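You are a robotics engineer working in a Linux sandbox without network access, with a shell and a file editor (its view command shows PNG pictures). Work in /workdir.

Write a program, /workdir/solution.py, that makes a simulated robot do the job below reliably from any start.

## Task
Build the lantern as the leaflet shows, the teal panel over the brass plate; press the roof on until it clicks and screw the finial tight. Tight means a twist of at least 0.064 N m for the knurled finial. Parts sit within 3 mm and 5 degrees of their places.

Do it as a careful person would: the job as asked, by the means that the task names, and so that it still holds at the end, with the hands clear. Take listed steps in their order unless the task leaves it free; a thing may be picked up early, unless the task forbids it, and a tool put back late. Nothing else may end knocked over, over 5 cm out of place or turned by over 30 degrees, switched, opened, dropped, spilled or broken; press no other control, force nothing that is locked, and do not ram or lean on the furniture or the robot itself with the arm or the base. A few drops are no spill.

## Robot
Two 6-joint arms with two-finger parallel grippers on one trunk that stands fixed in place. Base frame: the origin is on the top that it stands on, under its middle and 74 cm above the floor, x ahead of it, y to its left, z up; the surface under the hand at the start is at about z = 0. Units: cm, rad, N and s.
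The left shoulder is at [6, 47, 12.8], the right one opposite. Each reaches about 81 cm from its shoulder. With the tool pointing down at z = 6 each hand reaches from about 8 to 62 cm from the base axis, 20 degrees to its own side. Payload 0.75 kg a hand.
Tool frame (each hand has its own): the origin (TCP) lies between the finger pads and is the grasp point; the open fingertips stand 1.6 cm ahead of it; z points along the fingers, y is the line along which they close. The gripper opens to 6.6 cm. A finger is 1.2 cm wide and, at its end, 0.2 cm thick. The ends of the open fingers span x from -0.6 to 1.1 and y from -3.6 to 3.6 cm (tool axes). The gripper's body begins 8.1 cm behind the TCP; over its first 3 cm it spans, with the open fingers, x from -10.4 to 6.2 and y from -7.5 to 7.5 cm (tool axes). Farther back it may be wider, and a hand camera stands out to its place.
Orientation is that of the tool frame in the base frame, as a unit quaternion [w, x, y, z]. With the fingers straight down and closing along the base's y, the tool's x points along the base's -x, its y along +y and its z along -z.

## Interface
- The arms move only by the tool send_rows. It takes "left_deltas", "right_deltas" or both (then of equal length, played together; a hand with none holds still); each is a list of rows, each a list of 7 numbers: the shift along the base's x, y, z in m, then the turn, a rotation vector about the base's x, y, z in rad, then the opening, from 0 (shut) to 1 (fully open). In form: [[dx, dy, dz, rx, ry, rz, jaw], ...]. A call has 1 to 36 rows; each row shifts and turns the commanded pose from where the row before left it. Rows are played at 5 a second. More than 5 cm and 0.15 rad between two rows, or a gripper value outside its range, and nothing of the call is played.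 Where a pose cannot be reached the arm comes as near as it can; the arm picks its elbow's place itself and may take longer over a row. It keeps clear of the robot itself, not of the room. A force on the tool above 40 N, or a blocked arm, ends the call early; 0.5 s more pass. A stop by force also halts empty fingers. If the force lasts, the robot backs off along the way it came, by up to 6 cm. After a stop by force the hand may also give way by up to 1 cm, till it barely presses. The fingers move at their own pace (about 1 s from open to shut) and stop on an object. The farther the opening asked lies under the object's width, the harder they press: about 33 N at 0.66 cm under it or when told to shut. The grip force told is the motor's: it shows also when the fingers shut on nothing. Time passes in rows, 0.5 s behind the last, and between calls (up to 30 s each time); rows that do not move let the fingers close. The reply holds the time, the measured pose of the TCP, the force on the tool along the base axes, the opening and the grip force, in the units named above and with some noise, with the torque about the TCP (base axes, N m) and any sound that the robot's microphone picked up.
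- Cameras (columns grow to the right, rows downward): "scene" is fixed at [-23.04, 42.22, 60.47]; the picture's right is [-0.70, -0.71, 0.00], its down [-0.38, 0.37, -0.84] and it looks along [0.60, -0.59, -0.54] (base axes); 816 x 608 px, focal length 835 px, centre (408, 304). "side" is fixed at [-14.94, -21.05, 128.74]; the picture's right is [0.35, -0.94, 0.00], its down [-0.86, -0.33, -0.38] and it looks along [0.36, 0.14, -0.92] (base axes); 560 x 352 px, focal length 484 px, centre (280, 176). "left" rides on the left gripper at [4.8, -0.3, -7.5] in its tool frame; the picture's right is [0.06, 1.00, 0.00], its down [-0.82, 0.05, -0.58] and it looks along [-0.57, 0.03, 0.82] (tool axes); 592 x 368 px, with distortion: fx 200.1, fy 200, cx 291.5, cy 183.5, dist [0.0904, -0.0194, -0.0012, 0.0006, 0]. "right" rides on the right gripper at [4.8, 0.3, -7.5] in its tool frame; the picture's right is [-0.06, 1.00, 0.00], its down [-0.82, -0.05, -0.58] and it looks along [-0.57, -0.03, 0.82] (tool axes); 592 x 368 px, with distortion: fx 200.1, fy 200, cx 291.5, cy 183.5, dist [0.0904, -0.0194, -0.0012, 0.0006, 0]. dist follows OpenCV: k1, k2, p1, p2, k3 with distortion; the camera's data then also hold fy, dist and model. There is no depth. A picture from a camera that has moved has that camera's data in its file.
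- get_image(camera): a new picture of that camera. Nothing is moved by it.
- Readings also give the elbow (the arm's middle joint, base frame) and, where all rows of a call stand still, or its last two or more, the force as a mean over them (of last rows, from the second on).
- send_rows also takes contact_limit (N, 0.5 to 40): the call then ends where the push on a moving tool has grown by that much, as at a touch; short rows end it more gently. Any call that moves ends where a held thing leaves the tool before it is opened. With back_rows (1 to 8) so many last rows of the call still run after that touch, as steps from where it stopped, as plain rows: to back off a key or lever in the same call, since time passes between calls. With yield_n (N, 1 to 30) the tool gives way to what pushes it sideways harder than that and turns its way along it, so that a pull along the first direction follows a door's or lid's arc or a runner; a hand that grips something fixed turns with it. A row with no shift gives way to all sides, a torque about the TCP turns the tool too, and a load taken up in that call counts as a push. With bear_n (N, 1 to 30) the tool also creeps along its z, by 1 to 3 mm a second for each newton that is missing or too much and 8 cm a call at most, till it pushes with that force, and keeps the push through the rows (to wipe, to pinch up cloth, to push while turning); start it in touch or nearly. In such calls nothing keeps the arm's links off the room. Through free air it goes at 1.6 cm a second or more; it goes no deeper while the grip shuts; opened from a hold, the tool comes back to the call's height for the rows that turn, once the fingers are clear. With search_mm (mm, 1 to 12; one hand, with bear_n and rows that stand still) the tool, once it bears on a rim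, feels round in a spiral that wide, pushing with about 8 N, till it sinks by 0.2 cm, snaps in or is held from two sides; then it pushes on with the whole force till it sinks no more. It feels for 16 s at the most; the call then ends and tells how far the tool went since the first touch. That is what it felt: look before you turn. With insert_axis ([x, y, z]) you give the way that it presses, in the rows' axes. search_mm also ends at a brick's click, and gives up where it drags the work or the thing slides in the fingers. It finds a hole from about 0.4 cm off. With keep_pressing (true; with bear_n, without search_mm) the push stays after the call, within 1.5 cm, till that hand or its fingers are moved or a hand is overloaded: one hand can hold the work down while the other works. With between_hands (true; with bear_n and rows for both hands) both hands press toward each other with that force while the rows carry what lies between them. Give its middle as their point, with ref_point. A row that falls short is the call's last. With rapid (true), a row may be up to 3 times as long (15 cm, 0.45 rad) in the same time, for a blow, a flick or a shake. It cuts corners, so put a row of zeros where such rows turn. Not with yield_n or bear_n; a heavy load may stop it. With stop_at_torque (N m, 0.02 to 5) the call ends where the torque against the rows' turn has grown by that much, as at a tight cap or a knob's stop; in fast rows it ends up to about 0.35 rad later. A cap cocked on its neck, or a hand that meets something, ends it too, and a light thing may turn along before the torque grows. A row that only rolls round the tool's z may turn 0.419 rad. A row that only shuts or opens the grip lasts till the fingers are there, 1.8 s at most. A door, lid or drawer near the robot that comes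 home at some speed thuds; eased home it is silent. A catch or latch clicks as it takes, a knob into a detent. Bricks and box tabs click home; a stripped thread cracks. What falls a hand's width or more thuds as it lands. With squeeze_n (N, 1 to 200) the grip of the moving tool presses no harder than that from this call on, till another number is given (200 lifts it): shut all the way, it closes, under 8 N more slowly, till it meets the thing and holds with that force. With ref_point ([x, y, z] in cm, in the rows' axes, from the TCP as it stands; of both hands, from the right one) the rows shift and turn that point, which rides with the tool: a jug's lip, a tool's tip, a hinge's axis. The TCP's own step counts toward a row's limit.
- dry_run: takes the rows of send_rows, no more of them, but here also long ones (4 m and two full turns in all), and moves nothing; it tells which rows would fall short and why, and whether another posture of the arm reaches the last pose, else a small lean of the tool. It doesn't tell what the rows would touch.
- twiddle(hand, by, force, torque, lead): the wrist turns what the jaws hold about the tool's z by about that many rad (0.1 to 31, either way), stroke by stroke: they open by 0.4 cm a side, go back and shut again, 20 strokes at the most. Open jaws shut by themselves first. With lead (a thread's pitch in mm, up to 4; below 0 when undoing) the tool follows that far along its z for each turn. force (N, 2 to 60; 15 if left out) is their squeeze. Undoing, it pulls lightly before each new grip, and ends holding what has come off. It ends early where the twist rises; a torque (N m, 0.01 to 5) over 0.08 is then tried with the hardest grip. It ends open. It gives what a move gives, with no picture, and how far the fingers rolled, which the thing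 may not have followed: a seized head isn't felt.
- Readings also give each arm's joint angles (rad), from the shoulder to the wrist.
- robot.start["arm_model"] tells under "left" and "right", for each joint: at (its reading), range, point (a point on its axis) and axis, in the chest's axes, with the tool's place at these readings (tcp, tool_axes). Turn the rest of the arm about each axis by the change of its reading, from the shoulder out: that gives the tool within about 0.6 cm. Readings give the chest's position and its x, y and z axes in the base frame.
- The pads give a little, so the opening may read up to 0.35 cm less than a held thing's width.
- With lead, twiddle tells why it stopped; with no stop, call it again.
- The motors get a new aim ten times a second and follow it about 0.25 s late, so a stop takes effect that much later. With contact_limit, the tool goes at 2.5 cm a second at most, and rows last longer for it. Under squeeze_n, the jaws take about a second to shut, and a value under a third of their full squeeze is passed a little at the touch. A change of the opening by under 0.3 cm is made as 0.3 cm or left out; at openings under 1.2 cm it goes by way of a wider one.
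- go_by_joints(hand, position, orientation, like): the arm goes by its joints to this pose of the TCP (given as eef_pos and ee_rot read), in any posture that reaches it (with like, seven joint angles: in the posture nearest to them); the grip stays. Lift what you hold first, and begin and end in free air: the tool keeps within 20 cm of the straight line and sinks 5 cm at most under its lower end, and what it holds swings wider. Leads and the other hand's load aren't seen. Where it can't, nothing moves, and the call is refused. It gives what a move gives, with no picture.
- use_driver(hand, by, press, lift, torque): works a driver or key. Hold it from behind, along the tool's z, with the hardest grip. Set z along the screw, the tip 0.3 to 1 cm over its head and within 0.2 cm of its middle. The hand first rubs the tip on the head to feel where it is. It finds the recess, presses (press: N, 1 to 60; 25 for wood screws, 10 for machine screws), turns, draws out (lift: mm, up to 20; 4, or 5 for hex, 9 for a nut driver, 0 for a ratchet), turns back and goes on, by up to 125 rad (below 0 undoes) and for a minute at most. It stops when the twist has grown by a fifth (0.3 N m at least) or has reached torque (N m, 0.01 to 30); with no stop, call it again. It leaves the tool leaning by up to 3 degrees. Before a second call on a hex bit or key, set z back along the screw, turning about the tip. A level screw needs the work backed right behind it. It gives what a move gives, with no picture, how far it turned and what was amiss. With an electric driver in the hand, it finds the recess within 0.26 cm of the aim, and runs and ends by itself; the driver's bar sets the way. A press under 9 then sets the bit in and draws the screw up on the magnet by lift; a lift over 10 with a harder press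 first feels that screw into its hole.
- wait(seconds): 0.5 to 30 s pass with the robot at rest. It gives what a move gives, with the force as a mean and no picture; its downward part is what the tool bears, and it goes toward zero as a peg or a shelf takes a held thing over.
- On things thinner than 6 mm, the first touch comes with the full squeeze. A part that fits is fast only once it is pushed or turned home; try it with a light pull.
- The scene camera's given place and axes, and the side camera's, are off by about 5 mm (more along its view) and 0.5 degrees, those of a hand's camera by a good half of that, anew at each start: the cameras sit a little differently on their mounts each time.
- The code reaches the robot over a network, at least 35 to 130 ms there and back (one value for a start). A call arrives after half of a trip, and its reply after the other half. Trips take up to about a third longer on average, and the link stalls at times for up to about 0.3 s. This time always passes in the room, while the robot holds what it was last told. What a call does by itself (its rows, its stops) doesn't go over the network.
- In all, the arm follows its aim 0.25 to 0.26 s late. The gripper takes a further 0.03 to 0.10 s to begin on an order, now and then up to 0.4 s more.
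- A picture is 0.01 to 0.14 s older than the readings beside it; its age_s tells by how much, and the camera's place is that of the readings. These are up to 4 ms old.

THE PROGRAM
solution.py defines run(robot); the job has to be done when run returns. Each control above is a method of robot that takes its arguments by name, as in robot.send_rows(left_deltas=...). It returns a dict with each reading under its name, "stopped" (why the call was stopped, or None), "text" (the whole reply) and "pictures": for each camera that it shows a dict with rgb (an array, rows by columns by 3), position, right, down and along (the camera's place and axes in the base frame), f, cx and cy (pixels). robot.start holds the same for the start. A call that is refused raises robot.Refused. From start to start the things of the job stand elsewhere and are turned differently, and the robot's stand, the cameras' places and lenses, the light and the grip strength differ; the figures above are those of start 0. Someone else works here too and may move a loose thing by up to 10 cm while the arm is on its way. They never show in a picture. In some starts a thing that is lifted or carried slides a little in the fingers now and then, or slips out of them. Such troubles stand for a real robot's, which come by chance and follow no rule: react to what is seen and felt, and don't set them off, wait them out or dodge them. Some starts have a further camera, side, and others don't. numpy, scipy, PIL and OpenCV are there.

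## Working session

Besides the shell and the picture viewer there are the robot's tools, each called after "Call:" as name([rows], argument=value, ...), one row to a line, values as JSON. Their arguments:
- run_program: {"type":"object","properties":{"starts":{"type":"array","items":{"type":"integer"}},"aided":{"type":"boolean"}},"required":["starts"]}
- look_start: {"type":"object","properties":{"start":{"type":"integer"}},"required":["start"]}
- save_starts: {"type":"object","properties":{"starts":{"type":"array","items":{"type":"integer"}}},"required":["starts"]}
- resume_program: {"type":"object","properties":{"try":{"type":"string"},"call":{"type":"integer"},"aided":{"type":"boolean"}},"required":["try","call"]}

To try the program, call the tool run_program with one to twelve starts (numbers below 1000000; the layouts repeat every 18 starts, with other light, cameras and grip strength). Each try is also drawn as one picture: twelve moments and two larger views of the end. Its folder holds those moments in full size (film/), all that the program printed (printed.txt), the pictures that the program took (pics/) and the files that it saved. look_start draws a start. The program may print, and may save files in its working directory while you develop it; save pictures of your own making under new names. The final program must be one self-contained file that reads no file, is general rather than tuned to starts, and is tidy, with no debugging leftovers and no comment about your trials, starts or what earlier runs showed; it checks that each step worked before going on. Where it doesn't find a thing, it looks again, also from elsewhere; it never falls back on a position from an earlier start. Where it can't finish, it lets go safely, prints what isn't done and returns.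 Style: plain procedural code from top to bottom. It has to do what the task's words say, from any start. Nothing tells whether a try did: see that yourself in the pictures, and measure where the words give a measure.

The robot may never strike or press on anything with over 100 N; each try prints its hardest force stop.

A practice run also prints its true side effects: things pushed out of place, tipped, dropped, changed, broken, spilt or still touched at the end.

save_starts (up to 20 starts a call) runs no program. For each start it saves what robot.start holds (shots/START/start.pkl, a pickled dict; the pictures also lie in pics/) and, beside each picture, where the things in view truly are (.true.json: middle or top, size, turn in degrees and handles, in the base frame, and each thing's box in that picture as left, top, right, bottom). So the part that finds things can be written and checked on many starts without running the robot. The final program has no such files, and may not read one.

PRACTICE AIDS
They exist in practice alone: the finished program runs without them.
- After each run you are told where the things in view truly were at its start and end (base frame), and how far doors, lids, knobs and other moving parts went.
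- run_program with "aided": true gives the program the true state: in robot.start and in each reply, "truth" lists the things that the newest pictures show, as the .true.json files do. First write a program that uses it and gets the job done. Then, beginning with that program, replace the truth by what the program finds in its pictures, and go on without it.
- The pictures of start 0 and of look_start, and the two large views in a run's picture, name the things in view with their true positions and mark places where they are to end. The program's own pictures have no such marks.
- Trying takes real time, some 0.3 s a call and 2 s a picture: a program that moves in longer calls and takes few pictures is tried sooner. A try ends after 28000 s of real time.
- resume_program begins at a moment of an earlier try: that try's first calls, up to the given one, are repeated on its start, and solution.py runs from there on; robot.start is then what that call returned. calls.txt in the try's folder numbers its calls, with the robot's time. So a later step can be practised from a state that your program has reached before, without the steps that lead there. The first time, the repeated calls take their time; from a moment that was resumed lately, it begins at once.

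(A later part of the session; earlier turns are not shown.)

```bash
cd /workdir && cat dev/p1_geo.py dev/p2_arm.py dev/p3_shape.py
```

```text
import cv2
import numpy as np
from scipy.linalg import block_diag
from scipy.ndimage import gaussian_filter1d
from scipy.spatial import ConvexHull
from scipy.spatial.transform import Rotation

inv = np.linalg.inv
norm = np.linalg.norm


class Trouble(Exception):
    """A step that can't be finished."""


class Slipped(Trouble):
    """The held part has left the fingers."""


class Astray(Trouble):
    """A place isn't where the hand sees or reaches it."""


# ---------------------------------------------------------------- poses (4 x 4, cm)

def pose(position=(0, 0, 0), rotation=np.eye(3)):
    T = np.eye(4)
    T[:3, :3], T[:3, 3] = rotation, position
    return T


def shift(x=0.0, y=0.0, z=0.0):
    return pose((x, y, z))


def turn(x=0.0, y=0.0, z=0.0):
    """A pure turn by a rotation vector in degrees."""
    return pose(rotation=Rotation.from_rotvec([x, y, z], degrees=True).as_matrix())


def step(d):
    """The pose of a shift d[:3] and a rotation vector d[3:6]."""
    return pose(d[:3], Rotation.from_rotvec(d[3:6]).as_matrix())


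def gap(A, B):
    """Shift and rotation vector from A to B, in A's axes."""
    D = inv(A) @ B
    return np.r_[D[:3, 3], Rotation.from_matrix(D[:3, :3]).as_rotvec()]


def world_gap(A, B):
    """Shift and rotation vector from A to B, in the base's axes."""
    return np.r_[B[:3, 3] - A[:3, 3], Rotation.from_matrix(B[:3, :3] @ A[:3, :3].T).as_rotvec()]


def apply(T, points):
    return np.asarray(points, float) @ T[:3, :3].T + T[:3, 3]


def unit(v):
    return v / np.maximum(norm(v, axis=-1, keepdims=True), 1e-9)


def wrap(angle, period=360.0):
    return (angle + period / 2) % period - period / 2


def lies(T):
    return abs(T[2, 2]) < 0.6


def yaw_of(T):
    """The turn about the vertical, which a tilt toward the pose's own x doesn't change; of one that lies, its z's."""
    return np.degrees(np.arctan2(T[1, 2], T[0, 2]) if lies(T) else np.arctan2(-T[0, 1], T[1, 1]))


def tilt_of(T):
    return np.degrees(np.arccos(np.clip(T[2, 2], -1, 1)))


def upright(x, y, z, yaw=0.0):
    return shift(x, y, z) @ turn(z=yaw)


def raised(T, height):
    return shift(z=height) @ T


def pointing_down(x, y, z, yaw=0.0):
    """A tool pose with the fingers straight down; at yaw 0 its camera looks away from the robot."""
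    return upright(x, y, z, yaw) @ turn(y=180)


# ---------------------------------------------------------------- the arms

JOINTS = [0, 1, 3, 4, 5, 6]
SLACK = np.array([2.0, 8.0, 8.0, 2.0, 3.3, 2.3]) / 1000    # how far each joint trails its aim, rad
FULL_OPENING = 6.6
NOW = {}        # the robot and its latest readings
ARM = {}        # for each hand: its kinematics, calibration and load


def set_up_arms(robot):
    NOW.clear()
    NOW.update(robot=robot, reading=robot.start, heard="")
    chest = pose(robot.start["chest position"], Rotation.from_matrix(np.array(robot.start["chest axes"]).T).as_matrix())
    for hand in ("left", "right"):
        model = robot.start["arm_model"][hand]
        ARM[hand] = dict(
            at=np.array(model["at"])[JOINTS], range=np.array(model["range"])[JOINTS],
            points=apply(chest, np.array(model["point"])[JOINTS]),
            axes=unit(np.array(model["axis"])[JOINTS] @ chest[:3, :3].T),
            tool=chest @ pose(model["tcp"], Rotation.from_matrix(np.array(model["tool_axes"]).T).as_matrix()),
            offset=np.zeros(6), lag=np.zeros(6), opening=FULL_OPENING, load=None)


def forward(hand, q):
    """The tool's pose at the joint angles q, and its Jacobian."""
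    arm, T, axes, points = ARM[hand], np.eye(4), [], []
    for axis, point, angle in zip(arm["axes"], arm["points"], q - arm["at"]):
        axes.append(T[:3, :3] @ axis)
        points.append(apply(T, point))
        R = cv2.Rodrigues(axis * angle)[0]
        T = T @ pose(point - R @ point, R)
    T = T @ arm["tool"]
    return T, np.vstack([np.cross(axes, T[:3, 3] - np.array(points)).T, np.transpose(axes)])


def inverse(hand, goal, q):
    """The joint angles near q that put the tool at goal, or None."""
    q = q.copy()
    for _ in range(40):
        T, jacobian = forward(hand, q)
        error = world_gap(T, goal)
        if abs(error).max() < 1e-4:
            return q
        change = np.linalg.lstsq(jacobian, error, rcond=None)[0]
        q += change * min(1.0, 0.3 / max(abs(change[:5]).max(), 1e-9))
    return None


def joints(hand):
    """The true joint angles: the readings with the offsets that the pictures have shown."""
    return np.array(NOW["reading"][hand + "_joint angles"])[JOINTS] + ARM[hand]["offset"]


def tool(hand):
    return forward(hand, joints(hand))[0]


def posture(hand, goal):
    """The joint angles for goal if it is well within the arm's reach, else None."""
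    arm, seed = ARM[hand], joints(hand)
    if goal[2, 2] > -0.3:       # the fingers lie level and point away from the shoulder
        seed[1:] = 0.3, 1.9, 0.0, -0.63, 0.0
    else:
        seed[1:5] = 0.2, 1.2, 0.0, 1.7
        seed[5] += np.sign(arm["axes"][5][2]) * np.radians(wrap(yaw_of(goal) - yaw_of(forward(hand, seed)[0])))
    q = inverse(hand, goal, seed)
    if q is None:
        return None
    q[5] = wrap(q[5], 2 * np.pi)
    read = q - arm["offset"]
    inside = (read > arm["range"][:, 0] + 0.08).all() and (read < arm["range"][:, 1] - 0.08).all()
    return q if inside and q[2] > 0.3 else None


def send(hand, steps, **options):
    """Play rows of [shift in cm, rotation vector] with the hand's present opening."""
    jaw = min(1.0, ARM[hand]["opening"] / FULL_OPENING)
    rows = [[*(float(v) / 100 for v in s[:3]), *(float(v) for v in s[3:]), jaw] for s in steps]
    for first in range(0, len(rows), 36):
        NOW["reading"] = NOW["robot"].send_rows(**{hand + "_deltas": rows[first:first + 36]}, **options)
        NOW["heard"] += NOW["reading"].get("heard") or ""
        if NOW["reading"]["stopped"]:
            break
    if ARM[hand]["load"] and not holding(hand):
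        raise Slipped(f"the {ARM[hand]['load']} slipped out of the fingers")
    return NOW["reading"]["stopped"]


def softness(hand, q):
    """How far each joint's aim has to lie above it to bear the arm, and how far ahead of it to turn it (rad)."""
    levers = forward(hand, q)[1][2] / 50
    return np.array([0, 0.025, 0.009, 0, 0, 0]) * levers, SLACK + np.array([0, 0.011, 0, 0, 0, 0]) * abs(levers)


def move(hand, *goals, pace=3.0, free=True):
    """Go through the goals in straight lines, at most pace cm a row. Gives the reason of a stop, or None.

    Each joint is aimed ahead by its slack while it turns, and eased back at the end. Where the way isn't free,
    what a joint falls short by is kept as its lag, which the next move takes back.
    """
    arm, path = ARM[hand], [joints(hand)]
    for goal in goals:
        first, last = path[-1], posture(hand, goal)
        if last is None:
            raise Astray(f"the {hand} arm doesn't reach {np.round(goal[:3, 3], 1)}")
        start = forward(hand, first)[0]
        way = goal[:3, 3] - start[:3, 3]
        angle = max(norm(world_gap(start, goal)[3:]), abs(last[5] - first[5]) - abs(last[0] - first[0]))
        count = int(np.ceil(max(norm(way) / pace, angle / min(0.1, pace / 12), 1)))
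        for s in np.arange(1, count + 1) / count:
            q = first + s * (last - first)
            straight = inverse(hand, pose(start[:3, 3] + s * way, forward(hand, q)[0][:3, :3]), q)
            path.append(q if straight is None else straight)
    sag, slack = softness(hand, path[0])
    aims, lead, anchor = [path[0] + sag + arm["lag"]], np.zeros(6), path[0]
    for q in path[1:]:
        sag, slack = softness(hand, q)
        moving = abs(q - anchor) > 0.0005 + slack / 20
        lead, anchor = np.where(moving, np.sign(q - anchor), lead), np.where(moving, q, anchor)
        if len(aims) == 1:
            aims.append(path[0] + sag + lead * slack)
        aims.append(q + sag + lead * slack)
    aims += [aims[-1], path[-1] + sag]
    poses = [forward(hand, q - arm["offset"])[0] for q in aims]
    steps = []
    for A, B in zip(poses, poses[1:]):
        whole = world_gap(A, B)
        parts = int(max(norm(whole[:3]) / 4.9, norm(whole[3:]) / 0.148)) + 1
        steps += [whole / parts] * parts
    stopped = send(hand, steps)
    arm["lag"] = (path[-1] - joints(hand)) * (not stopped)
    if free:
        arm["lag"] = np.where(abs(joints(hand) - path[0]) > 0.0025, 0, np.clip(arm["lag"], -slack, slack))
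    return stopped


def settle(hand, goal, within=0.08, tries=4, pace=3.0):
    """Go to goal and correct what the readings show to be left."""
    for _ in range(tries):
        stopped = move(hand, goal, pace=pace)
        error = world_gap(tool(hand), goal)
        if stopped or (norm(error[:2]) < within and abs(error[2]) < 2 * within and norm(error[3:]) < within / 10):
            break
    return stopped


def set_opening(hand, opening, squeeze=200):
    ARM[hand]["opening"] = opening
    send(hand, [np.zeros(6)] * 2, squeeze_n=squeeze)


def roll(hand, angle, rate=0.145, **options):
    """Roll the tool about its own z, by the wrist alone; clockwise from above where the angle is positive."""
    q = joints(hand)
    axis = forward(hand, q - ARM[hand]["offset"] + softness(hand, q)[0])[0][:3, 2]
    count = int(abs(angle) / rate) + 1
    return send(hand, [np.r_[0, 0, 0, axis * angle / count]] * count, **options)


def ease_off(hand, force):
    """Take back the depth to which the aim has crept in bearing down with this force."""
    send(hand, [np.r_[0, 0, 0.2 + 0.04 * force, 0, 0, 0]] * 2)


# ---------------------------------------------------------------- the parts' shapes (cm), as convex solids

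def solid(corners, colour):
    """A convex solid: its planes, and points along its edges with their stretches of edge and the two faces' normals."""
    corners = np.array(corners, float)
    hull, points, ways, normals = ConvexHull(corners), [], [], []
    for i, (triangle, neighbours) in enumerate(zip(hull.simplices, hull.neighbors)):
        for k, j in enumerate(neighbours):
            if j > i and hull.equations[i, :3] @ hull.equations[j, :3] < 0.9999:
                a, b = corners[np.delete(triangle, k)]
                count = max(1, round(norm(b - a) / 0.2))
                points += [a + (b - a) * (n + 0.5) / count for n in range(count)]
                ways += [(b - a) / count] * count
                normals += [hull.equations[[i, j], :3]] * count
    return dict(colour=colour, corners=corners, planes=np.unique(hull.equations.round(5), axis=0),
                points=np.array(points), ways=np.array(ways), normals=np.array(normals))


def block(xs, ys, zs, colour):
    return solid([(x, y, z) for x in xs for y in ys for z in zs], colour)


def lathed(profile, colour, sides=20):
    """A solid with the given (radius, height) pairs round the z axis; the radii are those of its flats."""
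    angles = (np.arange(sides) + 0.5) * 2 * np.pi / sides
    stretch = 2 ** 0.5 if sides == 4 else 1.005
    return solid([(r * stretch * np.cos(a), r * stretch * np.sin(a), z) for r, z in profile for a in angles], colour)


def placed(solids, T):
    R, t = T[:3, :3], T[:3, 3]
    return [dict(colour=s["colour"], corners=apply(T, s["corners"]), points=apply(T, s["points"]), ways=s["ways"] @ R.T,
                 normals=s["normals"] @ R.T, planes=s["planes"] @ inv(T)) for s in solids]


def distance_to(body, origin, rays):
    """How far along each ray it enters the solid; inf where it misses."""
    slope = rays @ body["planes"][:, :3].T
    t = -(body["planes"] @ np.r_[origin, 1]) / np.where(abs(slope) < 1e-9, 1e-9, slope)
    enters, leaves = np.where(slope < 0, t, -np.inf).max(-1), np.where(slope >= 0, t, np.inf).min(-1)
    return np.where((enters < leaves) & (leaves > 0), enters, np.inf)


def fingers(width, first, last):
    """The fingers in the tool's frame, between two distances from their tips."""
    y = width / 2
    return [solid([(x, side * (y + out), TIP - d) for d in (first, last) for x, out in (
        (-0.15 - 0.36 * d, 0.1 * d), (0.83 + 0.1 * d, 0.1 * d), (0.83 + 0.205 * d, 0.2 + 0.415 * d), (-0.15, 0.2 + 0.415 * d))],
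        "black") for side in (-1, 1)]


TIP = 1.6               # the fingertips' lead on the TCP
PAD = 0.35              # the pads' middle along the tool's x
MAT = 0.6               # the height of the trays' mats
FLOOR, POST_TOP, GROOVE = 1.6, 9.6, 3.45
PANEL_WIDTH, PANEL_HEIGHT = 5.9, 7.9
EAVES, COLLAR_TOP, STUD_TOP = 0.82, 4.25, 5.2
PANELS = ("teal", "pink", "brown", "gold")      # the leaflet's order, anticlockwise from the brass plate

SHAPES = {
    "frame": [lathed([(4.4, 0), (4.4, 1.45)], "iron", 4)] + [
        block((x * 2.6, x * 4), (y * 2.6, y * 4), (1.45, POST_TOP), "iron") for x in (-1, 1) for y in (-1, 1)],
    "candle": [lathed([(1.9, 0), (1.9, 5.0)], "cream", 24), lathed([(0.2, 5.0), (0.4, 5.7), (0.05, 6.7)], "cream", 8)],
    "roof": [lathed([(4.5, 0), (4.5, EAVES), (1.3, 2.8)], "copper", 4), lathed([(1.09, 2.8), (1.09, COLLAR_TOP)], "brass"),
             lathed([(0.28, COLLAR_TOP), (0.28, STUD_TOP)], "brass", 8)],
    "finial": [lathed([(1.09, 0), (1.09, 1.25), (0.3, 1.6)], "brass"),
               lathed([(0.3, 1.6), (0.65, 1.9), (0.65, 2.42), (0.1, 3.0)], "brass", 12)],
    **{name: [block((-PANEL_WIDTH / 2, PANEL_WIDTH / 2), (-0.15, 0.15), (0, PANEL_HEIGHT), name)] for name in PANELS}}
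SYMMETRY = {"frame": 90, "roof": 90, **dict.fromkeys(PANELS, 180)}
LYING = {"candle": 90, "finial": 109, **dict.fromkeys(PANELS, 90)}      # the tilt at which a part rests on its side
RACK = [block((-3.7, 3.7), (-0.85, 0.85), (0, 1.3), "wood")]
GRIPPER_BODY = block((-10.4, 6.2), (-7.5, 7.5), (-20, -8.1), "black")


def resting(name, tilt):
    """The pose of a part that is tilted toward +x, with its middle over the origin and its lowest point at z = 0."""
    T = turn(y=tilt) @ turn(z=90)
    corners = apply(T, np.vstack([body["corners"] for body in SHAPES[name]]))
    return shift(-corners[:, 0].mean(), 0, -corners[:, 2].min()) @ T
```

```bash
cd /workdir && cat dev/p4_see.py dev/p5_track.py
```

```text
# ---------------------------------------------------------------- pictures

# Each colour's tone (log of red / green, of blue / green and of green), and its spread in saturation, hue and brightness.
COLOURS = {
    "black": ((0.01, -0.01, 3.4), (0.1, 0.1, 0.5)),
    "iron": ((-0.06, 0.04, 4.0), (0.06, 0.04, 0.45)),
    "cream": ((0.03, -0.1, 5.1), (0.045, 0.032, 0.5)),
    "copper": ((0.34, -0.33, 4.5), (0.07, 0.035, 0.45)),
    "brass": ((0.19, -0.54, 4.45), (0.15, 0.04, 0.6)),
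    "teal": ((-0.46, 0.03, 4.6), (0.15, 0.05, 0.5)),
    "pink": ((0.29, 0.045, 4.6), (0.07, 0.045, 0.5)),
    "gold": ((0.175, -0.44, 4.55), (0.105, 0.025, 0.5)),
    "brown": ((0.22, -0.165, 4.2), (0.07, 0.029, 0.5))}


def project(picture, points):
    """Where points of the base frame show in the picture."""
    lens, seen = picture["lens"], apply(inv(picture["pose"]), points)
    x, y = np.moveaxis(seen[..., :2] / np.maximum(seen[..., 2:], 0.3), -1, 0)
    k1, k2, p1, p2, k3 = lens.get("dist", np.zeros(5))
    r = np.minimum(x * x + y * y, 3.0)
    gain = 1 + r * (k1 + r * (k2 + r * k3)) + 2 * (p1 * y + p2 * x)
    return np.stack([lens["f"] * (x * gain + p2 * r) + lens["cx"], lens.get("fy", lens["f"]) * (y * gain + p1 * r) + lens["cy"]], -1)


def sample(image, pixels):
    flat = pixels.reshape(-1, 2).astype(np.float32)
    rows = np.resize(flat, (len(flat) // 1000 + 1, 1000, 2))
    values = cv2.remap(image, rows, None, cv2.INTER_LINEAR)
    return values.reshape(-1, *image.shape[2:])[:len(flat)].reshape(*pixels.shape[:-1], *image.shape[2:])


def develop(shot, T, covering=()):
    """A picture ready for use: taken from the pose T, with the pixels marked that the covering solids leave clear."""
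    rgb = shot["rgb"].astype(np.float32)
    logs = np.log(cv2.GaussianBlur(rgb, (0, 0), 0.8) + 4)
    picture = dict(lens=shot, pose=T, light=255 * (rgb / 255) ** GAMMA @ CONTRASTS, likeness={}, tones=logs[..., [0, 2, 1]] - logs[..., [1]] * np.float32([1, 1, 0]))
    clear = np.zeros(rgb.shape[:2], np.uint8)
    clear[3:-3, 3:-3] = 1
    for body in covering:
        cv2.fillConvexPoly(clear, cv2.convexHull(project(picture, body["points"]).round().astype(np.int32)), 0)
    picture["clear"] = cv2.erode(clear, np.ones((5, 5))).astype(np.float32)
    if covering:
        picture["tones"][..., :2] -= 0.8 * np.median(picture["tones"][-70:-10, np.r_[10:100, -100:-10], :2], axis=(0, 1))
    picture["tones"][..., :2] *= np.exp(0.35 * (picture["tones"][..., 2:] - 4.5))
    return picture


GAMMA = 1.3
CONTRASTS = np.float32([[0.5, 2.2, 0], [1.0, -2.2, -2.2], [0.2, 0, 2.2]])


def likeness(picture, colour):
    """For each pixel, from 0 to 1, how well it goes with the colour."""
    if colour not in picture["likeness"]:
        tone, spreads = np.float32(COLOURS[colour])
        a, b = unit(tone[:2])
        off = (picture["tones"] - tone) @ np.float32([[a, -b, 0], [b, a, 0], [0, 0, 1]]) / spreads
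        off[..., 1] /= 1 + 2 * np.clip((picture["lens"]["rgb"].max(-1) - 225.0) / 25, 0, 1)      # glare spoils the hue
        picture["likeness"][colour] = 1 / (1 + (np.square(off).sum(-1) / 5) ** 3)
    return picture["likeness"][colour]


def outline(picture, solids, others):
    """Points of the solids' outlines that the picture should show, with their outward normals, colours and
    lengths in pixels, and the share of the whole outline that they make up."""
    eye, rims = picture["pose"][:3, 3], []
    for body in solids:
        facing = np.einsum("nkj,nj->nk", body["normals"], eye - body["points"])
        rim = facing[:, 0] * facing[:, 1] < 0
        rims.append((body["points"][rim], body["ways"][rim], body["normals"][rim].sum(1), np.full(rim.sum(), body["colour"])))
    points, ways, outward, colours = (np.concatenate(column) for column in zip(*rims))
    normals = unit(np.cross(ways, points - eye))
    normals *= np.sign((normals * outward).sum(1))[:, None]
    pixel = norm(points - eye, axis=1) / picture["lens"]["f"]
    lengths = norm(np.cross(ways, unit(points - eye)), axis=1) / pixel
    rays = np.stack([points + normals * pixel[:, None] * out - eye for out in (-1.5, 0.3, 2.5)])

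    def unhidden(bodies):
        depths = [(distance_to(body, eye, rays), (colours == body["colour"]) | ("iron" in colours)) for body in bodies]
        return ~np.any([np.where(alike, np.isfinite(depth[1:]).any(0), (depth < 1).any(0)) for depth, alike in depths], axis=0)

    own = unhidden(solids)
    shown = own & unhidden(others) & (sample(picture["clear"], project(picture, points)) > 0.99)
    return points[shown], normals[shown], colours[shown], lengths[shown], shown.sum() / max(1, own.sum())


def edge_marks(picture, pixels, ways, colours, offsets):
    """Along each line across the outline: how much each place looks like the edge of a thing of that colour."""
    lines = pixels[:, None] + offsets[:, None] * ways[:, None]
    light = sample(picture["light"], lines)
    slope = norm(gaussian_filter1d(light, 3, axis=1, order=1), axis=-1) * 4
    like = np.zeros(slope.shape)
    for colour in set(colours):
        like[colours == colour] = sample(likeness(picture, colour), lines[colours == colour])
    peaks = (slope >= np.roll(slope, 1, 1)) & (slope > np.roll(slope, -1, 1))
    dark = np.clip((4.3 - sample(picture["tones"], lines)[..., 2]) / 0.3, 0, 1)     # dark edges lose their own colour
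    like = np.maximum(like, dark * (colours == "iron")[:, None])
    inside = np.maximum(np.roll(like, 5, 1), np.roll(like, 9, 1))
    outside = np.minimum(np.roll(like, -6, 1), np.roll(like, -10, 1)) * np.where(colours == "cream", 0.6, 1)[:, None]
    marks = peaks * slope ** 2 / (slope ** 2 + np.clip(light[..., 0] / 16, 4, 8) ** 2) * (0.04 + inside * (1 - 0.85 * outside))
    return marks * (sample(picture["clear"], lines) > 0.5) * (abs(offsets) < offsets[-1] - 2.5)


def fit(picture, solids, guess, doubt, others=(), reach=8.0):
    """Fit the solids' outline to the picture. doubt is the covariance of guess, in its own axes.

    Gives the pose, how much of the outline is shown, its length in pixels, the share of that which lies on edges,
    and what it tells (an inverse covariance).
    """
    T, prior = guess, block_diag(inv(doubt), 1 / 0.5 ** 2)     # the seventh unknown: by how many pixels the edges bloom
    for width in [reach / 2 ** (n / 2) for n in range(12) if reach / 2 ** (n / 2) > 1.2] + [1.0, 0.8]:
        points, normals, colours, lengths, shown = outline(picture, placed(solids, T), others)
        if len(points) < 10:
            return dict(pose=guess, share=0.0, shown=0.0, told=np.zeros((6, 6)))
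        pixels = project(picture, points)
        ways = (project(picture, points + normals / 100) - pixels) * 100
        offsets = np.arange(-round(10 * width) - 14, round(10 * width) + 15) / 4
        marks = edge_marks(picture, pixels, unit(ways), colours, offsets)
        local = normals @ T[:3, :3]
        jacobian = np.c_[local, np.cross(apply(inv(T), points), local)] * norm(ways, axis=1, keepdims=True)
        jacobian = np.c_[jacobian, np.ones(len(points))]
        change, so_far = np.zeros(7), np.r_[gap(guess, T), 0]
        for _ in range(3):
            pull = marks * np.exp(-0.5 * np.square((offsets - (jacobian @ change)[:, None]) / width))
            trust = pull.sum(1) / (pull.sum(1) + 0.15)
            target = pull @ offsets / (pull.sum(1) + 1e-9)
            weighted = jacobian.T * trust * np.minimum(lengths / 2, 1) / (1.2 * width) ** 2
            told = weighted @ jacobian
            change = np.linalg.solve(told + prior, weighted @ target - prior @ so_far)
        T = T @ step(change)
    told = told[:6, :6] - np.outer(told[6, :6], told[6, :6]) / (told + prior)[6, 6]
    return dict(pose=T, share=(trust > 0.55) @ lengths / lengths.sum(), shown=shown, length=lengths.sum(), told=told, dev=(points, normals, jacobian, target - jacobian @ change, trust * np.minimum(lengths / 2, 1), ways, trust))


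def spread(x, y, z, tilt, yaw):
    """A pose's covariance from its spreads in cm and degrees."""
    return np.diag(np.r_[x, y, z, np.radians([tilt, tilt, yaw])] ** 2)


def camera_pose(shot):
    return pose(shot["position"], Rotation.from_matrix(np.array([shot["right"], shot["down"], shot["along"]]).T).as_matrix())


def calibrate_camera(hand, shot):
    """Find how the hand's camera sits on its mount, from where it sees the fingertips."""
    start = NOW["robot"].start
    w, x, y, z = start[hand + "_ee_rot"]
    given = inv(pose(start[hand + "_eef_pos"], Rotation.from_quat([x, y, z, w]).as_matrix())) @ camera_pose(start["pictures"][hand])
    width = NOW["reading"][hand + "_width"]
    tips, rest = placed(fingers(width, 0, 2), inv(given)), placed(fingers(width, 1.9, 5), inv(given))
    found = fit(develop(shot, np.eye(4)), tips, np.eye(4), spread(0.2, 0.2, 0.4, 0.2, 0.2), rest, reach=6)
    ARM[hand]["mount"] = given @ inv(found["pose"])


def hand_picture(hand, shot):
    T = tool(hand)
    return develop(shot, T @ ARM[hand]["mount"], placed(fingers(NOW["reading"][hand + "_width"], 0, 9), T))


def search(picture, name, rest, count=5):
    """Poses of the part, shifted and turned about the vertical from rest, at which the picture has its colour
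    inside the outline and not around it; the best first."""
    solids = [s for s in placed(SHAPES[name], rest) if s["colour"] == SHAPES[name][0]["colour"]]
    points = np.vstack([s["points"] for s in solids])
    outward = unit(np.vstack([s["normals"].sum(1) for s in solids]) * np.ptp(points, axis=0))
    lowest, inset = (3.1, 0.85) if name in PANELS and not lies(rest) else (-1, 0.3)     # a panel's foot is hidden by its rack
    some = np.random.default_rng(0).permutation(np.flatnonzero(points[:, 2] > lowest))[:80]
    probes = np.stack([points[some] - inset * outward[some], points[some] + (inset + 0.4) * outward[some]])
    like = cv2.GaussianBlur(likeness(picture, solids[0]["colour"]) * picture["clear"], (0, 0), 1)
    places = np.array([(x, y, 0) for x in np.arange(4, 50, 0.5) for y in np.arange(-52, 52, 0.5)])
    places = places[norm(places[:, :2] - picture["pose"][:2, 3], axis=1) < 26]
    places = places[sample(like, project(picture, places[:, None] + probes[0, :12])).mean(1) > 0.15]
    scored = []
    for yaw in range(0, 360, 15) if lies(rest) else range(0, SYMMETRY.get(name, 1), 10):
        pixels = project(picture, places[:, None, None] + apply(turn(z=yaw), probes))
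        clear = sample(picture["clear"], pixels).sum(2)
        likes = sample(like, pixels)
        if solids[0]["colour"] == "cream":      # that is nearly the table's colour, so a step in tone counts as well
            likes[:, 1] /= 1 + np.square(np.diff(sample(picture["tones"], pixels), axis=1)[:, 0] / (0.05, 0.05, 0.15)).sum(-1)
        means = likes.sum(2) / np.maximum(clear, 55)
        scored += [(score, *place, yaw) for score, place in zip(means[:, 0] - means[:, 1], places) if score > 0.12]
    poses = []
    for _, *place, yaw in sorted(scored, reverse=True)[:2000]:
        if len(poses) < count and all(norm(T[:3, 3] - place) > 1.4 for T in poses):
            poses.append(upright(*place, yaw))
    return [T @ rest for T in poses]


# ---------------------------------------------------------------- keeping track of the arms' errors and of the parts

LOOSE = {}      # the pose of each part that stands by itself
FITTED = {}     # the pose on the frame of each part that is built in
FALLEN = set()  # the parts that have slipped from the fingers, and so may lie anyhow
SLOT = {"left": slice(0, 8), "right": slice(8, 16), **{name: slice(16 + 6 * n, 22 + 6 * n) for n, name in enumerate(SHAPES)}}
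DOUBT = np.zeros((16 + 6 * len(SHAPES),) * 2)   # covariance of the joints' offsets, the cameras' tilts and the loose poses
PINCH = shift(PAD, 0, 1.0)                      # where the pads hold a part, in the tool's frame
SWINGS = np.array([(0, 0, slid, 0, swung, 0) for slid in np.arange(-0.2, 1.6, 0.1) for swung in np.arange(-0.5, 0.5, 0.01)])
SHIFTS = np.array([(along, 0, slid, 0, 0, 0) for slid in np.arange(-0.4, 0.5, 0.1) for along in np.arange(-2.6, 2.6, 0.04)])


def start_tracking():
    LOOSE.clear()
    FITTED.clear()
    FALLEN.clear()
    DOUBT[:] = 0
    for hand in ARM:
        calibrate_camera(hand, NOW["robot"].start["pictures"][hand])
        reach = forward(hand, joints(hand))[1][:3]
        offsets = inv(np.eye(6) / np.radians(3) ** 2 + reach.T @ reach / 0.6 ** 2)     # degrees at the joints, mm at the tool
        DOUBT[SLOT[hand], SLOT[hand]] = block_diag(offsets, np.eye(2) * np.radians(0.35) ** 2)


def level_spread(T, across, up, tilt, yaw):
    """The covariance of the pose T in its own axes, from its spreads along and about the base's."""
    R = block_diag(T[:3, :3], T[:3, :3])
    return R.T @ spread(across, across, up, tilt, yaw) @ R


def fresh_doubt(name, T):
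    """How sure the pose of a part is that has just been spotted; the panels lean in their racks."""
    if name in FALLEN:
        return level_spread(T, 1.5, 0.35, 3, 15) if name in ("candle", "finial") else level_spread(T, 1.5, 0.7, 10, 10)
    doubt = spread(1.5, 1.5, 0.04, 0.15, 10)
    if name in PANELS:
        doubt[3, 3] = np.radians(2.5) ** 2
    return doubt


def note_place(name, T):
    LOOSE[name] = T
    DOUBT[SLOT[name]] = DOUBT[:, SLOT[name]] = 0
    DOUBT[SLOT[name], SLOT[name]] = fresh_doubt(name, T)


def solids_of(name):
    """The solids by which a part is seen, in its own frame: the frame by all that is built in, and at last by its roof."""
    if name == "frame" and "roof" in FITTED:
        return placed(SHAPES["roof"][:1], FITTED["roof"])
    return SHAPES[name] + [body for part, seat in FITTED.items() if name == "frame" for body in placed(SHAPES[part], seat)]


def surroundings(name):
    """The solids of all other parts, where they are believed to be."""
    poses = {**LOOSE, **{part: LOOSE["frame"] @ seat for part, seat in FITTED.items() if name != "frame" or part == "finial"}}
    poses.update({arm["load"]: tool(hand) @ arm["grip"] for hand, arm in ARM.items() if arm["load"]})
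    return [body for part, T in poses.items() if part != name for body in placed(SHAPES[part], T)]


def sensitivity(hand, name, T):
    """How the part's pose as the hand's camera sees it depends on the tracked errors, and the noise of that view."""
    at, jacobian = forward(hand, joints(hand))
    turns = np.c_[jacobian[3:], at[:3, :2]]
    shifts = np.c_[jacobian[:3], np.cross(TIP * at[:3, 2], at[:3, :2].T).T] + np.cross(turns.T, T[:3, 3] - at[:3, 3]).T
    H = np.zeros((6, len(DOUBT)))
    H[:, SLOT[name]] = np.eye(6)
    H[:, SLOT[hand]] = -np.vstack([T[:3, :3].T @ shifts, T[:3, :3].T @ turns])
    by_joint = H[:, SLOT[hand]][:, :6] * np.radians(0.04)
    floor = spread(0.02, 0.02, 0.03, 0.12, 0.1) if name == "frame" else spread(0.06, 0.06, 0.15, 0.6, 0.5)
    return H, by_joint @ by_joint.T + floor


def measure(hand, picture, name, guess, own_doubt):
    """Fit a loose part in the hand's picture, from a guess with this much doubt beyond the arm's."""
    H, noise = sensitivity(hand, name, guess)
    doubt = H[:, SLOT[hand]] @ DOUBT[SLOT[hand], SLOT[hand]] @ H[:, SLOT[hand]].T + noise + own_doubt
    others = surroundings(name) + (placed(RACK, guess) if name in PANELS and not lies(guess) else [])
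    reach = np.sqrt(doubt[0, 0] + doubt[1, 1]) * picture["lens"]["f"] / norm(guess[:3, 3] - picture["pose"][:3, 3])
    found = fit(picture, solids_of(name), guess, doubt, others, np.clip(reach, 4, 12 if name in ("frame", "roof") else 6))
    return dict(found, doubt=doubt)


def learn(hand, picture, name, found):
    """Update the arm's errors and the part's pose from a fit. Gives the pose as the hand now sees it."""
    arm, slot, told = ARM[hand], SLOT[name], found["told"]
    H, noise = sensitivity(hand, name, LOOSE[name])
    moved = gap(LOOSE[name], found["pose"])
    evidence = (told + inv(found["doubt"])) @ moved
    DOUBT[SLOT[hand], SLOT[hand]] += np.diag(np.radians([0.02] * 6 + [0] * 2) ** 2)
    expected = H @ DOUBT @ H.T + noise
    if evidence @ (moved - np.linalg.solve(told + inv(expected), evidence)) > 12:
        DOUBT[slot, slot] += level_spread(LOOSE[name], 1, 0, 0, 5)
        expected = H @ DOUBT @ H.T + noise
    gain, left = DOUBT @ H.T @ inv(expected), inv(told + inv(expected))
    change = gain @ left @ evidence
    DOUBT[:] -= gain @ (expected - left) @ gain.T
    for side in ARM:
        ARM[side]["offset"] = ARM[side]["offset"] + change[SLOT[side]][:6]
        tilt = step(np.r_[0, 0, 0, change[SLOT[side]][6:], 0])
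        ARM[side]["mount"] = shift(z=TIP) @ tilt @ shift(z=-TIP) @ ARM[side]["mount"]
    for part in LOOSE:
        LOOSE[part] = LOOSE[part] @ step(change[SLOT[part]])
    in_camera = inv(picture["pose"]) @ found["pose"]
    picture["pose"] = tool(hand) @ arm["mount"]
    return picture["pose"] @ in_camera


def take_picture(hand):
    return hand_picture(hand, NOW["robot"].get_image(camera=hand)["pictures"][hand])


def follow(hand, picture, name, turned=1.5):
    """The part's pose if the picture shows it about where it was last seen, else None."""
    if name not in LOOSE:
        return None
    T = LOOSE[name]
    found = measure(hand, picture, name, T, DOUBT[SLOT[name], SLOT[name]] + level_spread(T, 0.25, 0, 0, turned))
    enough = 0.72 if name in ("frame", "roof") else 0.55
    return learn(hand, picture, name, found) if found["share"] > enough and found["shown"] > 0.25 else None


def guesses_of(picture, name):
    """Where the part may be, going by the picture's colours."""
    if name == "frame":
        part, seat = ("roof", FITTED["roof"]) if "roof" in FITTED else (name, np.eye(4))
        guesses = [T @ inv(seat) for T in search(picture, part, shift(z=seat[2, 3]))]
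        before = yaw_of(LOOSE.get(name, seat))      # it has four like sides: keep them as they were
        return [T @ turn(z=90 * round((before - yaw_of(T)) / 90)) for T in guesses]
    rests = [shift(z=MAT)]
    if name in FALLEN and name in LYING:
        rests = [raised(resting(name, tilt), MAT / 2) for tilt in (0, LYING[name])]
    if name in FALLEN and name in ("candle", "roof"):       # it may have fallen on the frame
        rests.append(shift(z=FLOOR if name == "candle" else POST_TOP))
    return [T for rest in rests for T in search(picture, name, rest)]


def upside_down(picture, name, T):
    """Whether the panel's window is arched at what T takes for its foot; there the window's corners have the panel's colour."""
    corners = [[(x, 0, z + dz) for x in (-1.65, -1.45, 1.45, 1.65) for dz in (-0.1, 0.1)] for z in (1.35, PANEL_HEIGHT - 1.35)]
    foot, top = sample(likeness(picture, name), project(picture, apply(T, corners))).mean(1)
    return foot > top


def spot(hand, picture, name):
    """The part's pose if the picture shows it anywhere, else None."""
    fits = [(measure(hand, picture, name, T, fresh_doubt(name, T)), T) for T in guesses_of(picture, name)]
    enough = {"finial": 0.65, "candle": 0.71}.get(name, 0.75)
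    fits = [(found, T) for found, T in fits if found["share"] > enough and found["shown"] > 0.55]
    if name in PANELS:      # edge-on, a panel looks like any strip of its colour
        fits = [(found, T) for found, T in fits if abs((inv(found["pose"]) @ picture["pose"])[1, 3]) > 2.5]
    if not fits:
        return None
    found, guess = max(fits, key=lambda pair: pair[0]["share"] + 0.3 * np.log(pair[0]["length"]))
    if name in PANELS and lies(guess) and upside_down(picture, name, found["pose"]):
        over = shift(z=PANEL_HEIGHT) @ turn(y=180)
        guess = guess @ over
        found = measure(hand, picture, name, guess, fresh_doubt(name, guess))
    turned = np.degrees(world_gap(guess, found["pose"])[5])
    note_place(name, upright(*found["pose"][:2, 3], guess[2, 3], turned) @ pose(rotation=guess[:3, :3]))
    return learn(hand, picture, name, found)


def see(hand, picture, name):
    seen = follow(hand, picture, name)
    return spot(hand, picture, name) if seen is None else seen


def see_seat(hand, picture, name, frame):
    """How far off its seat the picture shows a part that is built in, or None where it doesn't show it."""
    seat = frame @ FITTED[name]
    found = fit(picture, SHAPES[name], seat, spread(0.05, 0.05, 0.3, 0.3, 0.5), surroundings(name), 5)
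    NOW["share"] = found["share"], found["shown"]
    return gap(seat, found["pose"])[:3] if found["share"] > 0.45 else None


def slip_of(hand):
    """How far the held part is known to have slid and swung in the fingers since it was gripped."""
    return gap(PINCH, ARM[hand]["grip"] @ inv(ARM[hand]["gripped"]) @ PINCH)


def panel_slip(hand, picture, slips):
    """Of these slips in the fingers, the one that best puts the held panel's two ends, seen edge-on, on edges of the picture.

    Gives it with its score, to which each end that is seen adds up to 1.
    """
    arm = ARM[hand]
    name, held = arm["load"], inv(PINCH) @ arm["gripped"]
    corners = apply(held, [(x * PANEL_WIDTH / 2, 0, z) for x in (-1, 1) for z in (0, PANEL_HEIGHT)])
    moved = corners @ Rotation.from_rotvec(slips[:, 3:]).as_matrix().transpose(0, 2, 1) + slips[:, None, :3]
    pixels, offsets = project(picture, apply(tool(hand) @ PINCH, moved)), np.arange(-24, 25) / 4
    scores = -abs(slips - slip_of(hand)) @ [0.15, 0, 0.25, 0, 1.5, 0]
    for down, colours in ((-1, [name]), (1, [name, "iron"])):       # the far end is often in deep shade
        ends = pixels[np.arange(len(slips)), (down * pixels[..., 1]).argmax(1)]
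        ways = np.tile([0.0, down], (len(ends), 1))
        marks = np.max([edge_marks(picture, ends, ways, np.full(len(ends), colour), offsets) for colour in colours], axis=0)
        scores += (marks * np.exp(-0.5 * np.square(offsets / 1.5))).max(1)
    return step(slips[scores.argmax()]), scores.max()


def see_load(hand, picture):
    """Measure how the held part sits in the fingers, where it may have slid or swung; tells whether it is seen there."""
    arm = ARM[hand]
    name, pinch, held = arm["load"], tool(hand) @ PINCH, inv(PINCH) @ arm["gripped"]
    if name in PANELS:
        starts, spreads = [panel_slip(hand, picture, SWINGS)[0]], [0.03, 0.02, 0.06, 0.4, 0.4, 0.02]
    else:
        starts, spreads = [shift(z=slid) for slid in (0, 0.45, 0.9, -0.45)], [0.04, 0.02, 0.2, 0.02, 2, 3 if name == "roof" else 0.02]
    doubt = np.diag(np.r_[spreads[:3], np.radians(spreads[3:])] ** 2)
    fits = [fit(picture, placed(SHAPES[name], held), pinch @ start, doubt, surroundings(name), 3) for start in starts]
    found = max(fits, key=lambda f: f["share"] - 0.06 * norm(gap(pinch, f["pose"])[:3] - slip_of(hand)[:3]))
    if found["share"] > 0.45:
        arm["grip"] = inv(tool(hand)) @ found["pose"] @ held
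    NOW["share"] = found["share"]
    return found["share"] > 0.45
```

```bash
cd /workdir && cat dev/p6_handle.py
```

```text
# ---------------------------------------------------------------- finding, taking and carrying

SIDE = {"left": 1, "right": -1}
LOOKOUTS = [(33, 24), (23, 21), (42, 24), (35, 33), (28, 13), (38, 14), (28, 3), (18, 3), (18, 12)]     # none folds the elbow back
WORK_PLACE = np.array([16.5, 0.0])
HANDING_PLACE = np.array([27.0, -6.0])                      # on the taking hand's side
SIDE_PLACE = np.array([11.5, 12.0])                         # where the frame waits while a part beside it is picked up
SPARE_PLACES = np.array([(14.0, 15.0), (13.0, 21.0)])       # on the bare table, on the hand's own side
TIPPED, STEEPEST = 26, 52       # degrees: a round part rocks upright from the one, and the hand may lean by the other
WIDTH = {"frame": 1.3, "candle": 3.65, "roof": 2.05, "finial": 2.05, **dict.fromkeys(PANELS, 0.2)}     # as read in the grip
OPENING = {"frame": 3.2, "candle": 6.0, "roof": 4.4, "finial": 4.4, **dict.fromkeys(PANELS, 2.4)}      # to come with


def other(hand):
    return "left" if hand == "right" else "right"


def travel(hand, goal):
    """Go to goal over everything that stands on the table."""
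    arm, here = ARM[hand], tool(hand)
    hanging = apply(arm["grip"], SHAPES[arm["load"]][0]["corners"])[:, 2].max() if arm["load"] else 0
    clear = max([POST_TOP] + [body["corners"][:, 2].max() for body in surroundings(arm["load"])]) + max(TIP, hanging) + 2.7
    over = [raised(T, clear - T[2, 3]) for T in (here, goal) if T[2, 3] < clear - 0.3]
    if move(hand, *(over if norm((goal - here)[:2, 3]) > 1.5 else []), goal, pace=4.0):
        raise Trouble(f"the {hand} arm was stopped on its way")


def park(hand):
    if SIDE[hand] * tool(hand)[1, 3] < 24:
        travel(hand, pointing_down(33, 30 * SIDE[hand], 24, -60 * SIDE[hand]))


def reached(hand, goals, headroom):
    """The goals that the hand reaches, also from above, without swinging its elbow far out behind the shoulder."""
    postures = [[posture(hand, raised(T, up)) for up in (0, headroom)] for T in goals]
    return [T for T, pair in zip(goals, postures) if all(q is not None and (q[1] + 0.2) * np.sin(q[0]) > -0.125 for q in pair)]


def nearest_in_yaw(goals, yaw):
    return min(goals, key=lambda T: round(abs(wrap(yaw_of(T) - yaw))))


def spot_from_above(hand, name):
    """Look straight down at a fallen part: seen aslant, one that lies looks like one that stands."""
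    shoulder = ARM[hand]["points"][0, :2]
    out = LOOSE.pop(name)[:2, 3] - shoulder
    travel(hand, pointing_down(*(shoulder + unit(out) * np.clip(norm(out), 29, 52)), 19, -70 * SIDE[hand]))
    return spot(hand, take_picture(hand), name) is not None


def look_around(hand, name, height=24, yaw=-90):
    """Look for a part from one lookout after another, the nearest to where it was last seen first."""
    views = [pointing_down(x, y * SIDE[hand], height, yaw * SIDE[hand]) for x, y in LOOKOUTS]
    if name in LOOSE:
        last = LOOSE.pop(name) if name != "frame" else LOOSE[name]
        views.sort(key=lambda T: norm((T - last)[:2, 3]))
    elif name == "frame":
        views.sort(key=lambda T: abs(T[1, 3]))
    park(other(hand))
    if not ARM[hand]["load"]:
        ARM[hand]["opening"] = FULL_OPENING
    for view in views:
        if posture(hand, view) is not None:
            travel(hand, view)
            picture = take_picture(hand)
            for part in PANELS if name in PANELS else ():
                if part != name and part not in LOOSE and part not in FITTED:
                    spot(hand, picture, part)
            if spot(hand, picture, name) is not None and (name not in FALLEN or spot_from_above(hand, name)):
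                return True
    return False


def find(name, hand):
    """Find a part, with this hand first; a second round looks from lower down and in another direction."""
    if not any(look_around(seeker, name, *view) for seeker in (hand, other(hand)) for view in ((24, -90), (19, -50))):
        raise Trouble(f"the {name} isn't to be found")


def hand_for(name):
    """The hand on the part's side, unless that is loaded."""
    hand = "left" if LOOSE[name][1, 3] > 0 else "right"
    return other(hand) if ARM[hand]["load"] else hand


def handles(name):
    """The parts by which a thing is held: the frame by its roof or its panels, once those are in."""
    if name == "frame" and "roof" in FITTED:
        return ["roof"]
    return [part for part in PANELS if name == "frame" and part in FITTED] or [name]


def grasps_across(name, T):
    """Grasps of a part that lies at T: a panel by its edges, a round part best with the hand leaning toward its top."""
    along, beyond = {"candle": (2.5, 1.0), "finial": (0.62, 0.7)}.get(name, (2.5, 0.4))
    leans = [(0, 0), (0, 180)]
    if name not in PANELS:
        leans = [(LYING[name] - TIPPED - STEEPEST, 0), (0, 0), (-25, 0), (0, 180), (25, 180)]
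    middle = upright(*apply(T, (0, 0, along)), yaw_of(T))
    if name in PANELS:
        middle = T @ shift(z=along) @ turn(z=-90 * np.sign(T[2, 1])) @ turn(y=-90)
    return [inv(T) @ middle @ turn(y=lean) @ pointing_down(0, 0, TIP - beyond, yaw) @ shift(x=-PAD) for lean, yaw in leans]


def grasps(name):
    """Tool poses, in the part's own frame, by which it can be held."""
    pads = shift(x=-PAD)
    if name not in handles(name):
        return [FITTED[part] @ G for part in handles(name) for G in grasps(part)]
    if name == "frame":
        return [upright(3.3 * x, 3.3 * y, 0) @ pointing_down(0, 0, 8.6, yaw) @ pads
                for x in (-1, 1) for y in (-1, 1) for yaw in (0, 90, 180, 270)]
    if name in LYING and name in LOOSE and lies(LOOSE[name]):
        return grasps_across(name, LOOSE[name])
    if name in PANELS:
        return [pointing_down(0, 0, PANEL_HEIGHT - 1.2, yaw) @ pads for yaw in (0, 180)]
    if name == "roof":
        return [pointing_down(0, 0, 3.0 + TIP, yaw) @ pads for yaw in (0, 90, 180, 270)]
    straight = [turn(z=yaw - yaw_of(LOOSE[name])) for yaw in (0, 45, -45, 90, -90)]
    if name == "candle":
        return [T @ pointing_down(0, 0, 4.5) @ pads for T in straight]
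    return [T @ pointing_down(0, 0, 0.2 + TIP) @ shift(x=-0.1) for T in straight]


def crowding(name, goal, bodies):
    """How many points of the solids the gripper, opened for the part, would take in at this pose."""
    points = apply(inv(goal), np.vstack([body["points"] for body in bodies]))
    gripper = [GRIPPER_BODY] + fingers(jaws_for(name)[0], 0, 9.7)
    return sum(((points @ body["planes"][:, :3].T + body["planes"][:, 3]).max(1) < 0.4).sum() for body in gripper)


def choose_grasp(hand, name):
    """The best grasp of the part for this hand, in the part's frame, or None."""
    T = LOOSE[name]
    goals = reached(hand, [T @ G for G in grasps(name)], 4)
    if not goals:
        return None
    costs = [norm(goal[:3, 3] - ARM[hand]["points"][0]) if name == "frame" else crowding(name, goal, surroundings(name))
             for goal in goals]
    goals = [goal for goal, cost in zip(goals, costs) if cost < min(costs) + 1]
    return inv(T) @ nearest_in_yaw(goals, yaw_of(T) if lies(T) else -90 * SIDE[hand] if name in PANELS else 0)


def jaws_for(name):
    """The opening with which to come to a part, the width that is read on it, and the squeeze that it takes."""
    if name in PANELS and lies(LOOSE[name]):
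        return FULL_OPENING, PANEL_WIDTH - 0.05, 15
    return OPENING[handles(name)[0]], WIDTH[handles(name)[0]], 200


def holding(hand):
    """Whether the fingers are as far apart as they should be on the held part."""
    return abs(NOW["reading"][hand + "_width"] - ARM[hand]["width"]) < 0.17


def holder_of(name):
    return next((hand for hand in ARM if ARM[hand]["load"] == name), None)


def line_up(hand, name, grasp):
    """Bring the open hand over the grasp by sight. Gives the part's pose as the hand sees it, or None if it has gone."""
    height = {"frame": 3.8, "finial": 3.6, "candle": 4.4, "roof": 3.0}.get(handles(name)[0], 4.1)
    travel(hand, raised(LOOSE[name] @ grasp @ shift(y=3.5 if name in PANELS and not lies(LOOSE[name]) else 0), height + 1))
    for turns in range(5):
        picture = take_picture(hand)
        seen = follow(hand, picture, name)
        if seen is None:
            spot(hand, picture, name)
            return None
        error = world_gap(tool(hand), raised(seen @ grasp, height))
        if turns and norm(error[:2]) < 0.15 and abs(error[2]) < 0.5 and norm(error[3:]) < 0.03:
            return seen
        move(hand, raised(seen @ grasp, height))
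    return seen


def grip_from(hand, name, T, grasp):
    """The pose in the tool's frame of a part at T, once the fingers have shut from where they are and centred it."""
    off = gap(tool(hand) @ PINCH, T @ grasp @ PINCH) * [1, 0, 1, 0, 1, name == "roof"]
    return PINCH @ step(off) @ inv(PINCH) @ inv(grasp)


def grip_part(hand, name):
    """Go to a part and shut the fingers on it; tells whether they hold it."""
    arm, grasp = ARM[hand], choose_grasp(hand, name)
    if grasp is None:
        raise Trouble(f"the {name} is out of reach")
    if name in FALLEN and crowding(name, LOOSE[name] @ grasp, surroundings(name)) > 25:
        raise Trouble(f"there is no room to grip the {name}")
    arm["opening"], arm["width"], squeeze = jaws_for(name)
    opening, seen = arm["opening"], line_up(hand, name, grasp)
    if seen is None:
        return False
    if name in FALLEN:      # the fingertips may meet the table
        settle(hand, raised(seen @ grasp, 0.7), within=0.1, tries=2, pace=0.8)
        move(hand, seen @ grasp, pace=0.3, free=False)
        move(hand, tool(hand))
    else:
        settle(hand, seen @ grasp, within=0.1, tries=2, pace=1.5)
    off = gap(tool(hand), seen @ grasp)
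    if norm(off[:3]) < 0.5:
        grip = grip_from(hand, name, seen, grasp)
        set_opening(hand, 0, squeeze)
        print(name, 'off', off[:3].round(2), 'width', NOW["reading"][hand + "_width"])
        if holding(hand):
            arm.update(load=name, gripped=grip, grip=grip)
            return True
    let_go(hand, opening)
    return False


def take(name, seeker, taker=None):
    """Find a part, with the seeking hand first, and grip it with the taker or the hand on its side. Gives that hand."""
    for attempt in range(8):
        if name not in LOOSE or attempt % 2:
            find(name, seeker)
        hand = taker or hand_for(name)
        park(other(hand))
        if grip_part(hand, name):
            return hand
    raise Trouble(f"the {name} can't be gripped")


def let_go(hand, opening, rise=4.5):
    """Open the fingers, at least a little wider than they are, and draw them up."""
    ARM[hand]["load"] = None
    if abs(ARM[hand]["lag"]).max() > 0.008:
        move(hand, tool(hand))
    set_opening(hand, max(opening, NOW["reading"][hand + "_width"] + 0.8))
    move(hand, raised(tool(hand), rise), pace=1.5)


def carry(hand, *places, pace, free=True):
    """Move the held part through the places."""
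    move(hand, *(T @ inv(ARM[hand]["grip"]) for T in places), pace=pace, free=free)


def spare_place(hand):
    """The spare place on the hand's side that lies farthest from the loose parts."""
    return max(SPARE_PLACES * (1, SIDE[hand]), key=lambda place: min(norm(T[:2, 3] - place) for T in LOOSE.values()))


def stand_aside(hand):
    """Carry the held part to a free place and lower it onto the table there."""
    place = upright(*spare_place(hand), 0, yaw_of(tool(hand) @ ARM[hand]["grip"]) - yaw_of(tool(hand)) - 90 * SIDE[hand])
    travel(hand, raised(place, 2) @ inv(ARM[hand]["grip"]))
    carry(hand, raised(place, -0.3), pace=0.6, free=False)


def turn_upright(hand):
    """Set down a part that was taken lying, tipped so far toward its foot that it rocks upright.

    Where the grasp doesn't allow that, it is laid down, to be taken better from a free place.
    """
    arm, name = ARM[hand], ARM[hand]["load"]
    place = upright(*spare_place(hand), 0, -20 * SIDE[hand])
    flat, tipped = (place @ resting(name, tilt) @ inv(arm["grip"]) for tilt in (LYING[name], TIPPED))
    goal = tipped if name not in PANELS and tilt_of(tipped @ turn(y=180)) < STEEPEST + 8 else flat
    travel(hand, raised(flat, 3))
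    move(hand, raised(goal, 2.5))
    move(hand, goal, pace=0.6)
    print('  tipped', world_gap(goal, tool(hand)).round(2), tilt_of(goal @ turn(y=180)))
    let_go(hand, OPENING[name], 6)
    move(hand, raised(flat, 8))
    note_place(name, place)
    if not spot_from_above(hand, name):
        find(name, hand)


def hand_over(hand):
    """Hold up a panel that was taken flat, and let the other hand take it by its top. Gives that hand."""
    arm, name, taker = ARM[hand], ARM[hand]["load"], other(hand)
    x, y = HANDING_PLACE * (1, SIDE[hand])
    level = upright(x, y, 19, np.degrees(np.arctan2(*((x, y) - arm["points"][0, :2])[::-1]))) @ turn(y=90)
    down = raised(level @ shift(z=-14) @ turn(y=90), -2)
    travel(hand, down)
    move(hand, level)
    settle(hand, level, within=0.3, tries=2)
    for _ in range(3):
        note_place(name, tool(hand) @ arm["grip"])
        DOUBT[SLOT[name], SLOT[name]] = spread(0.5, 0.5, 0.5, 2.5, 2.5)
        if grip_part(taker, name):
            del LOOSE[name]
            arm["load"] = None
            set_opening(hand, FULL_OPENING)
            move(hand, level @ shift(z=-6), pace=1.5)
            park(taker)
            move(hand, down)
            return taker
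    raise Trouble(f"the {name} panel can't be handed over")


def square_panel(hand):
    """Stand the held panel on the table between loose fingers, so that it rights itself, and grip it anew.

    If it isn't then seen to sit square in the fingers, it is laid flat, to be picked up from there.
    """
    arm, name = ARM[hand], ARM[hand]["load"]
    grasp = min(grasps(name), key=lambda G: norm(gap(inv(arm["grip"]), G)[3:]))
    stand_aside(hand)
    for _ in range(3):
        held = tool(hand) @ arm["grip"]
        standing = upright(*held[:2, 3], 0, yaw_of(held))
        arm["load"] = None
        set_opening(hand, 1.3)
        settle(hand, standing @ grasp, within=0.15, tries=2, pace=0.8)
        set_opening(hand, 0)
        grip = grip_from(hand, name, standing, grasp)
        arm.update(load=name, gripped=grip, grip=grip)
        slip, score = panel_slip(hand, take_picture(hand), SHIFTS)
        arm["gripped"] = arm["grip"] = PINCH @ slip @ inv(PINCH) @ grip
        print('  squared', slip[:3, 3].round(2), 'score %.2f' % score, arm["grip"][:3, 3].round(2))
        if score < 0.4:
            break
        if abs(slip[0, 3]) < 0.3:
            return
    arm["load"] = None
    set_opening(hand, 1.3)
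    move(hand, shift(x=-2) @ tool(hand), pace=0.5)
    let_go(hand, OPENING[name])
    FALLEN.add(name)
    note_place(name, standing)
    raise Astray(f"the {name} panel doesn't sit square in the fingers")
```

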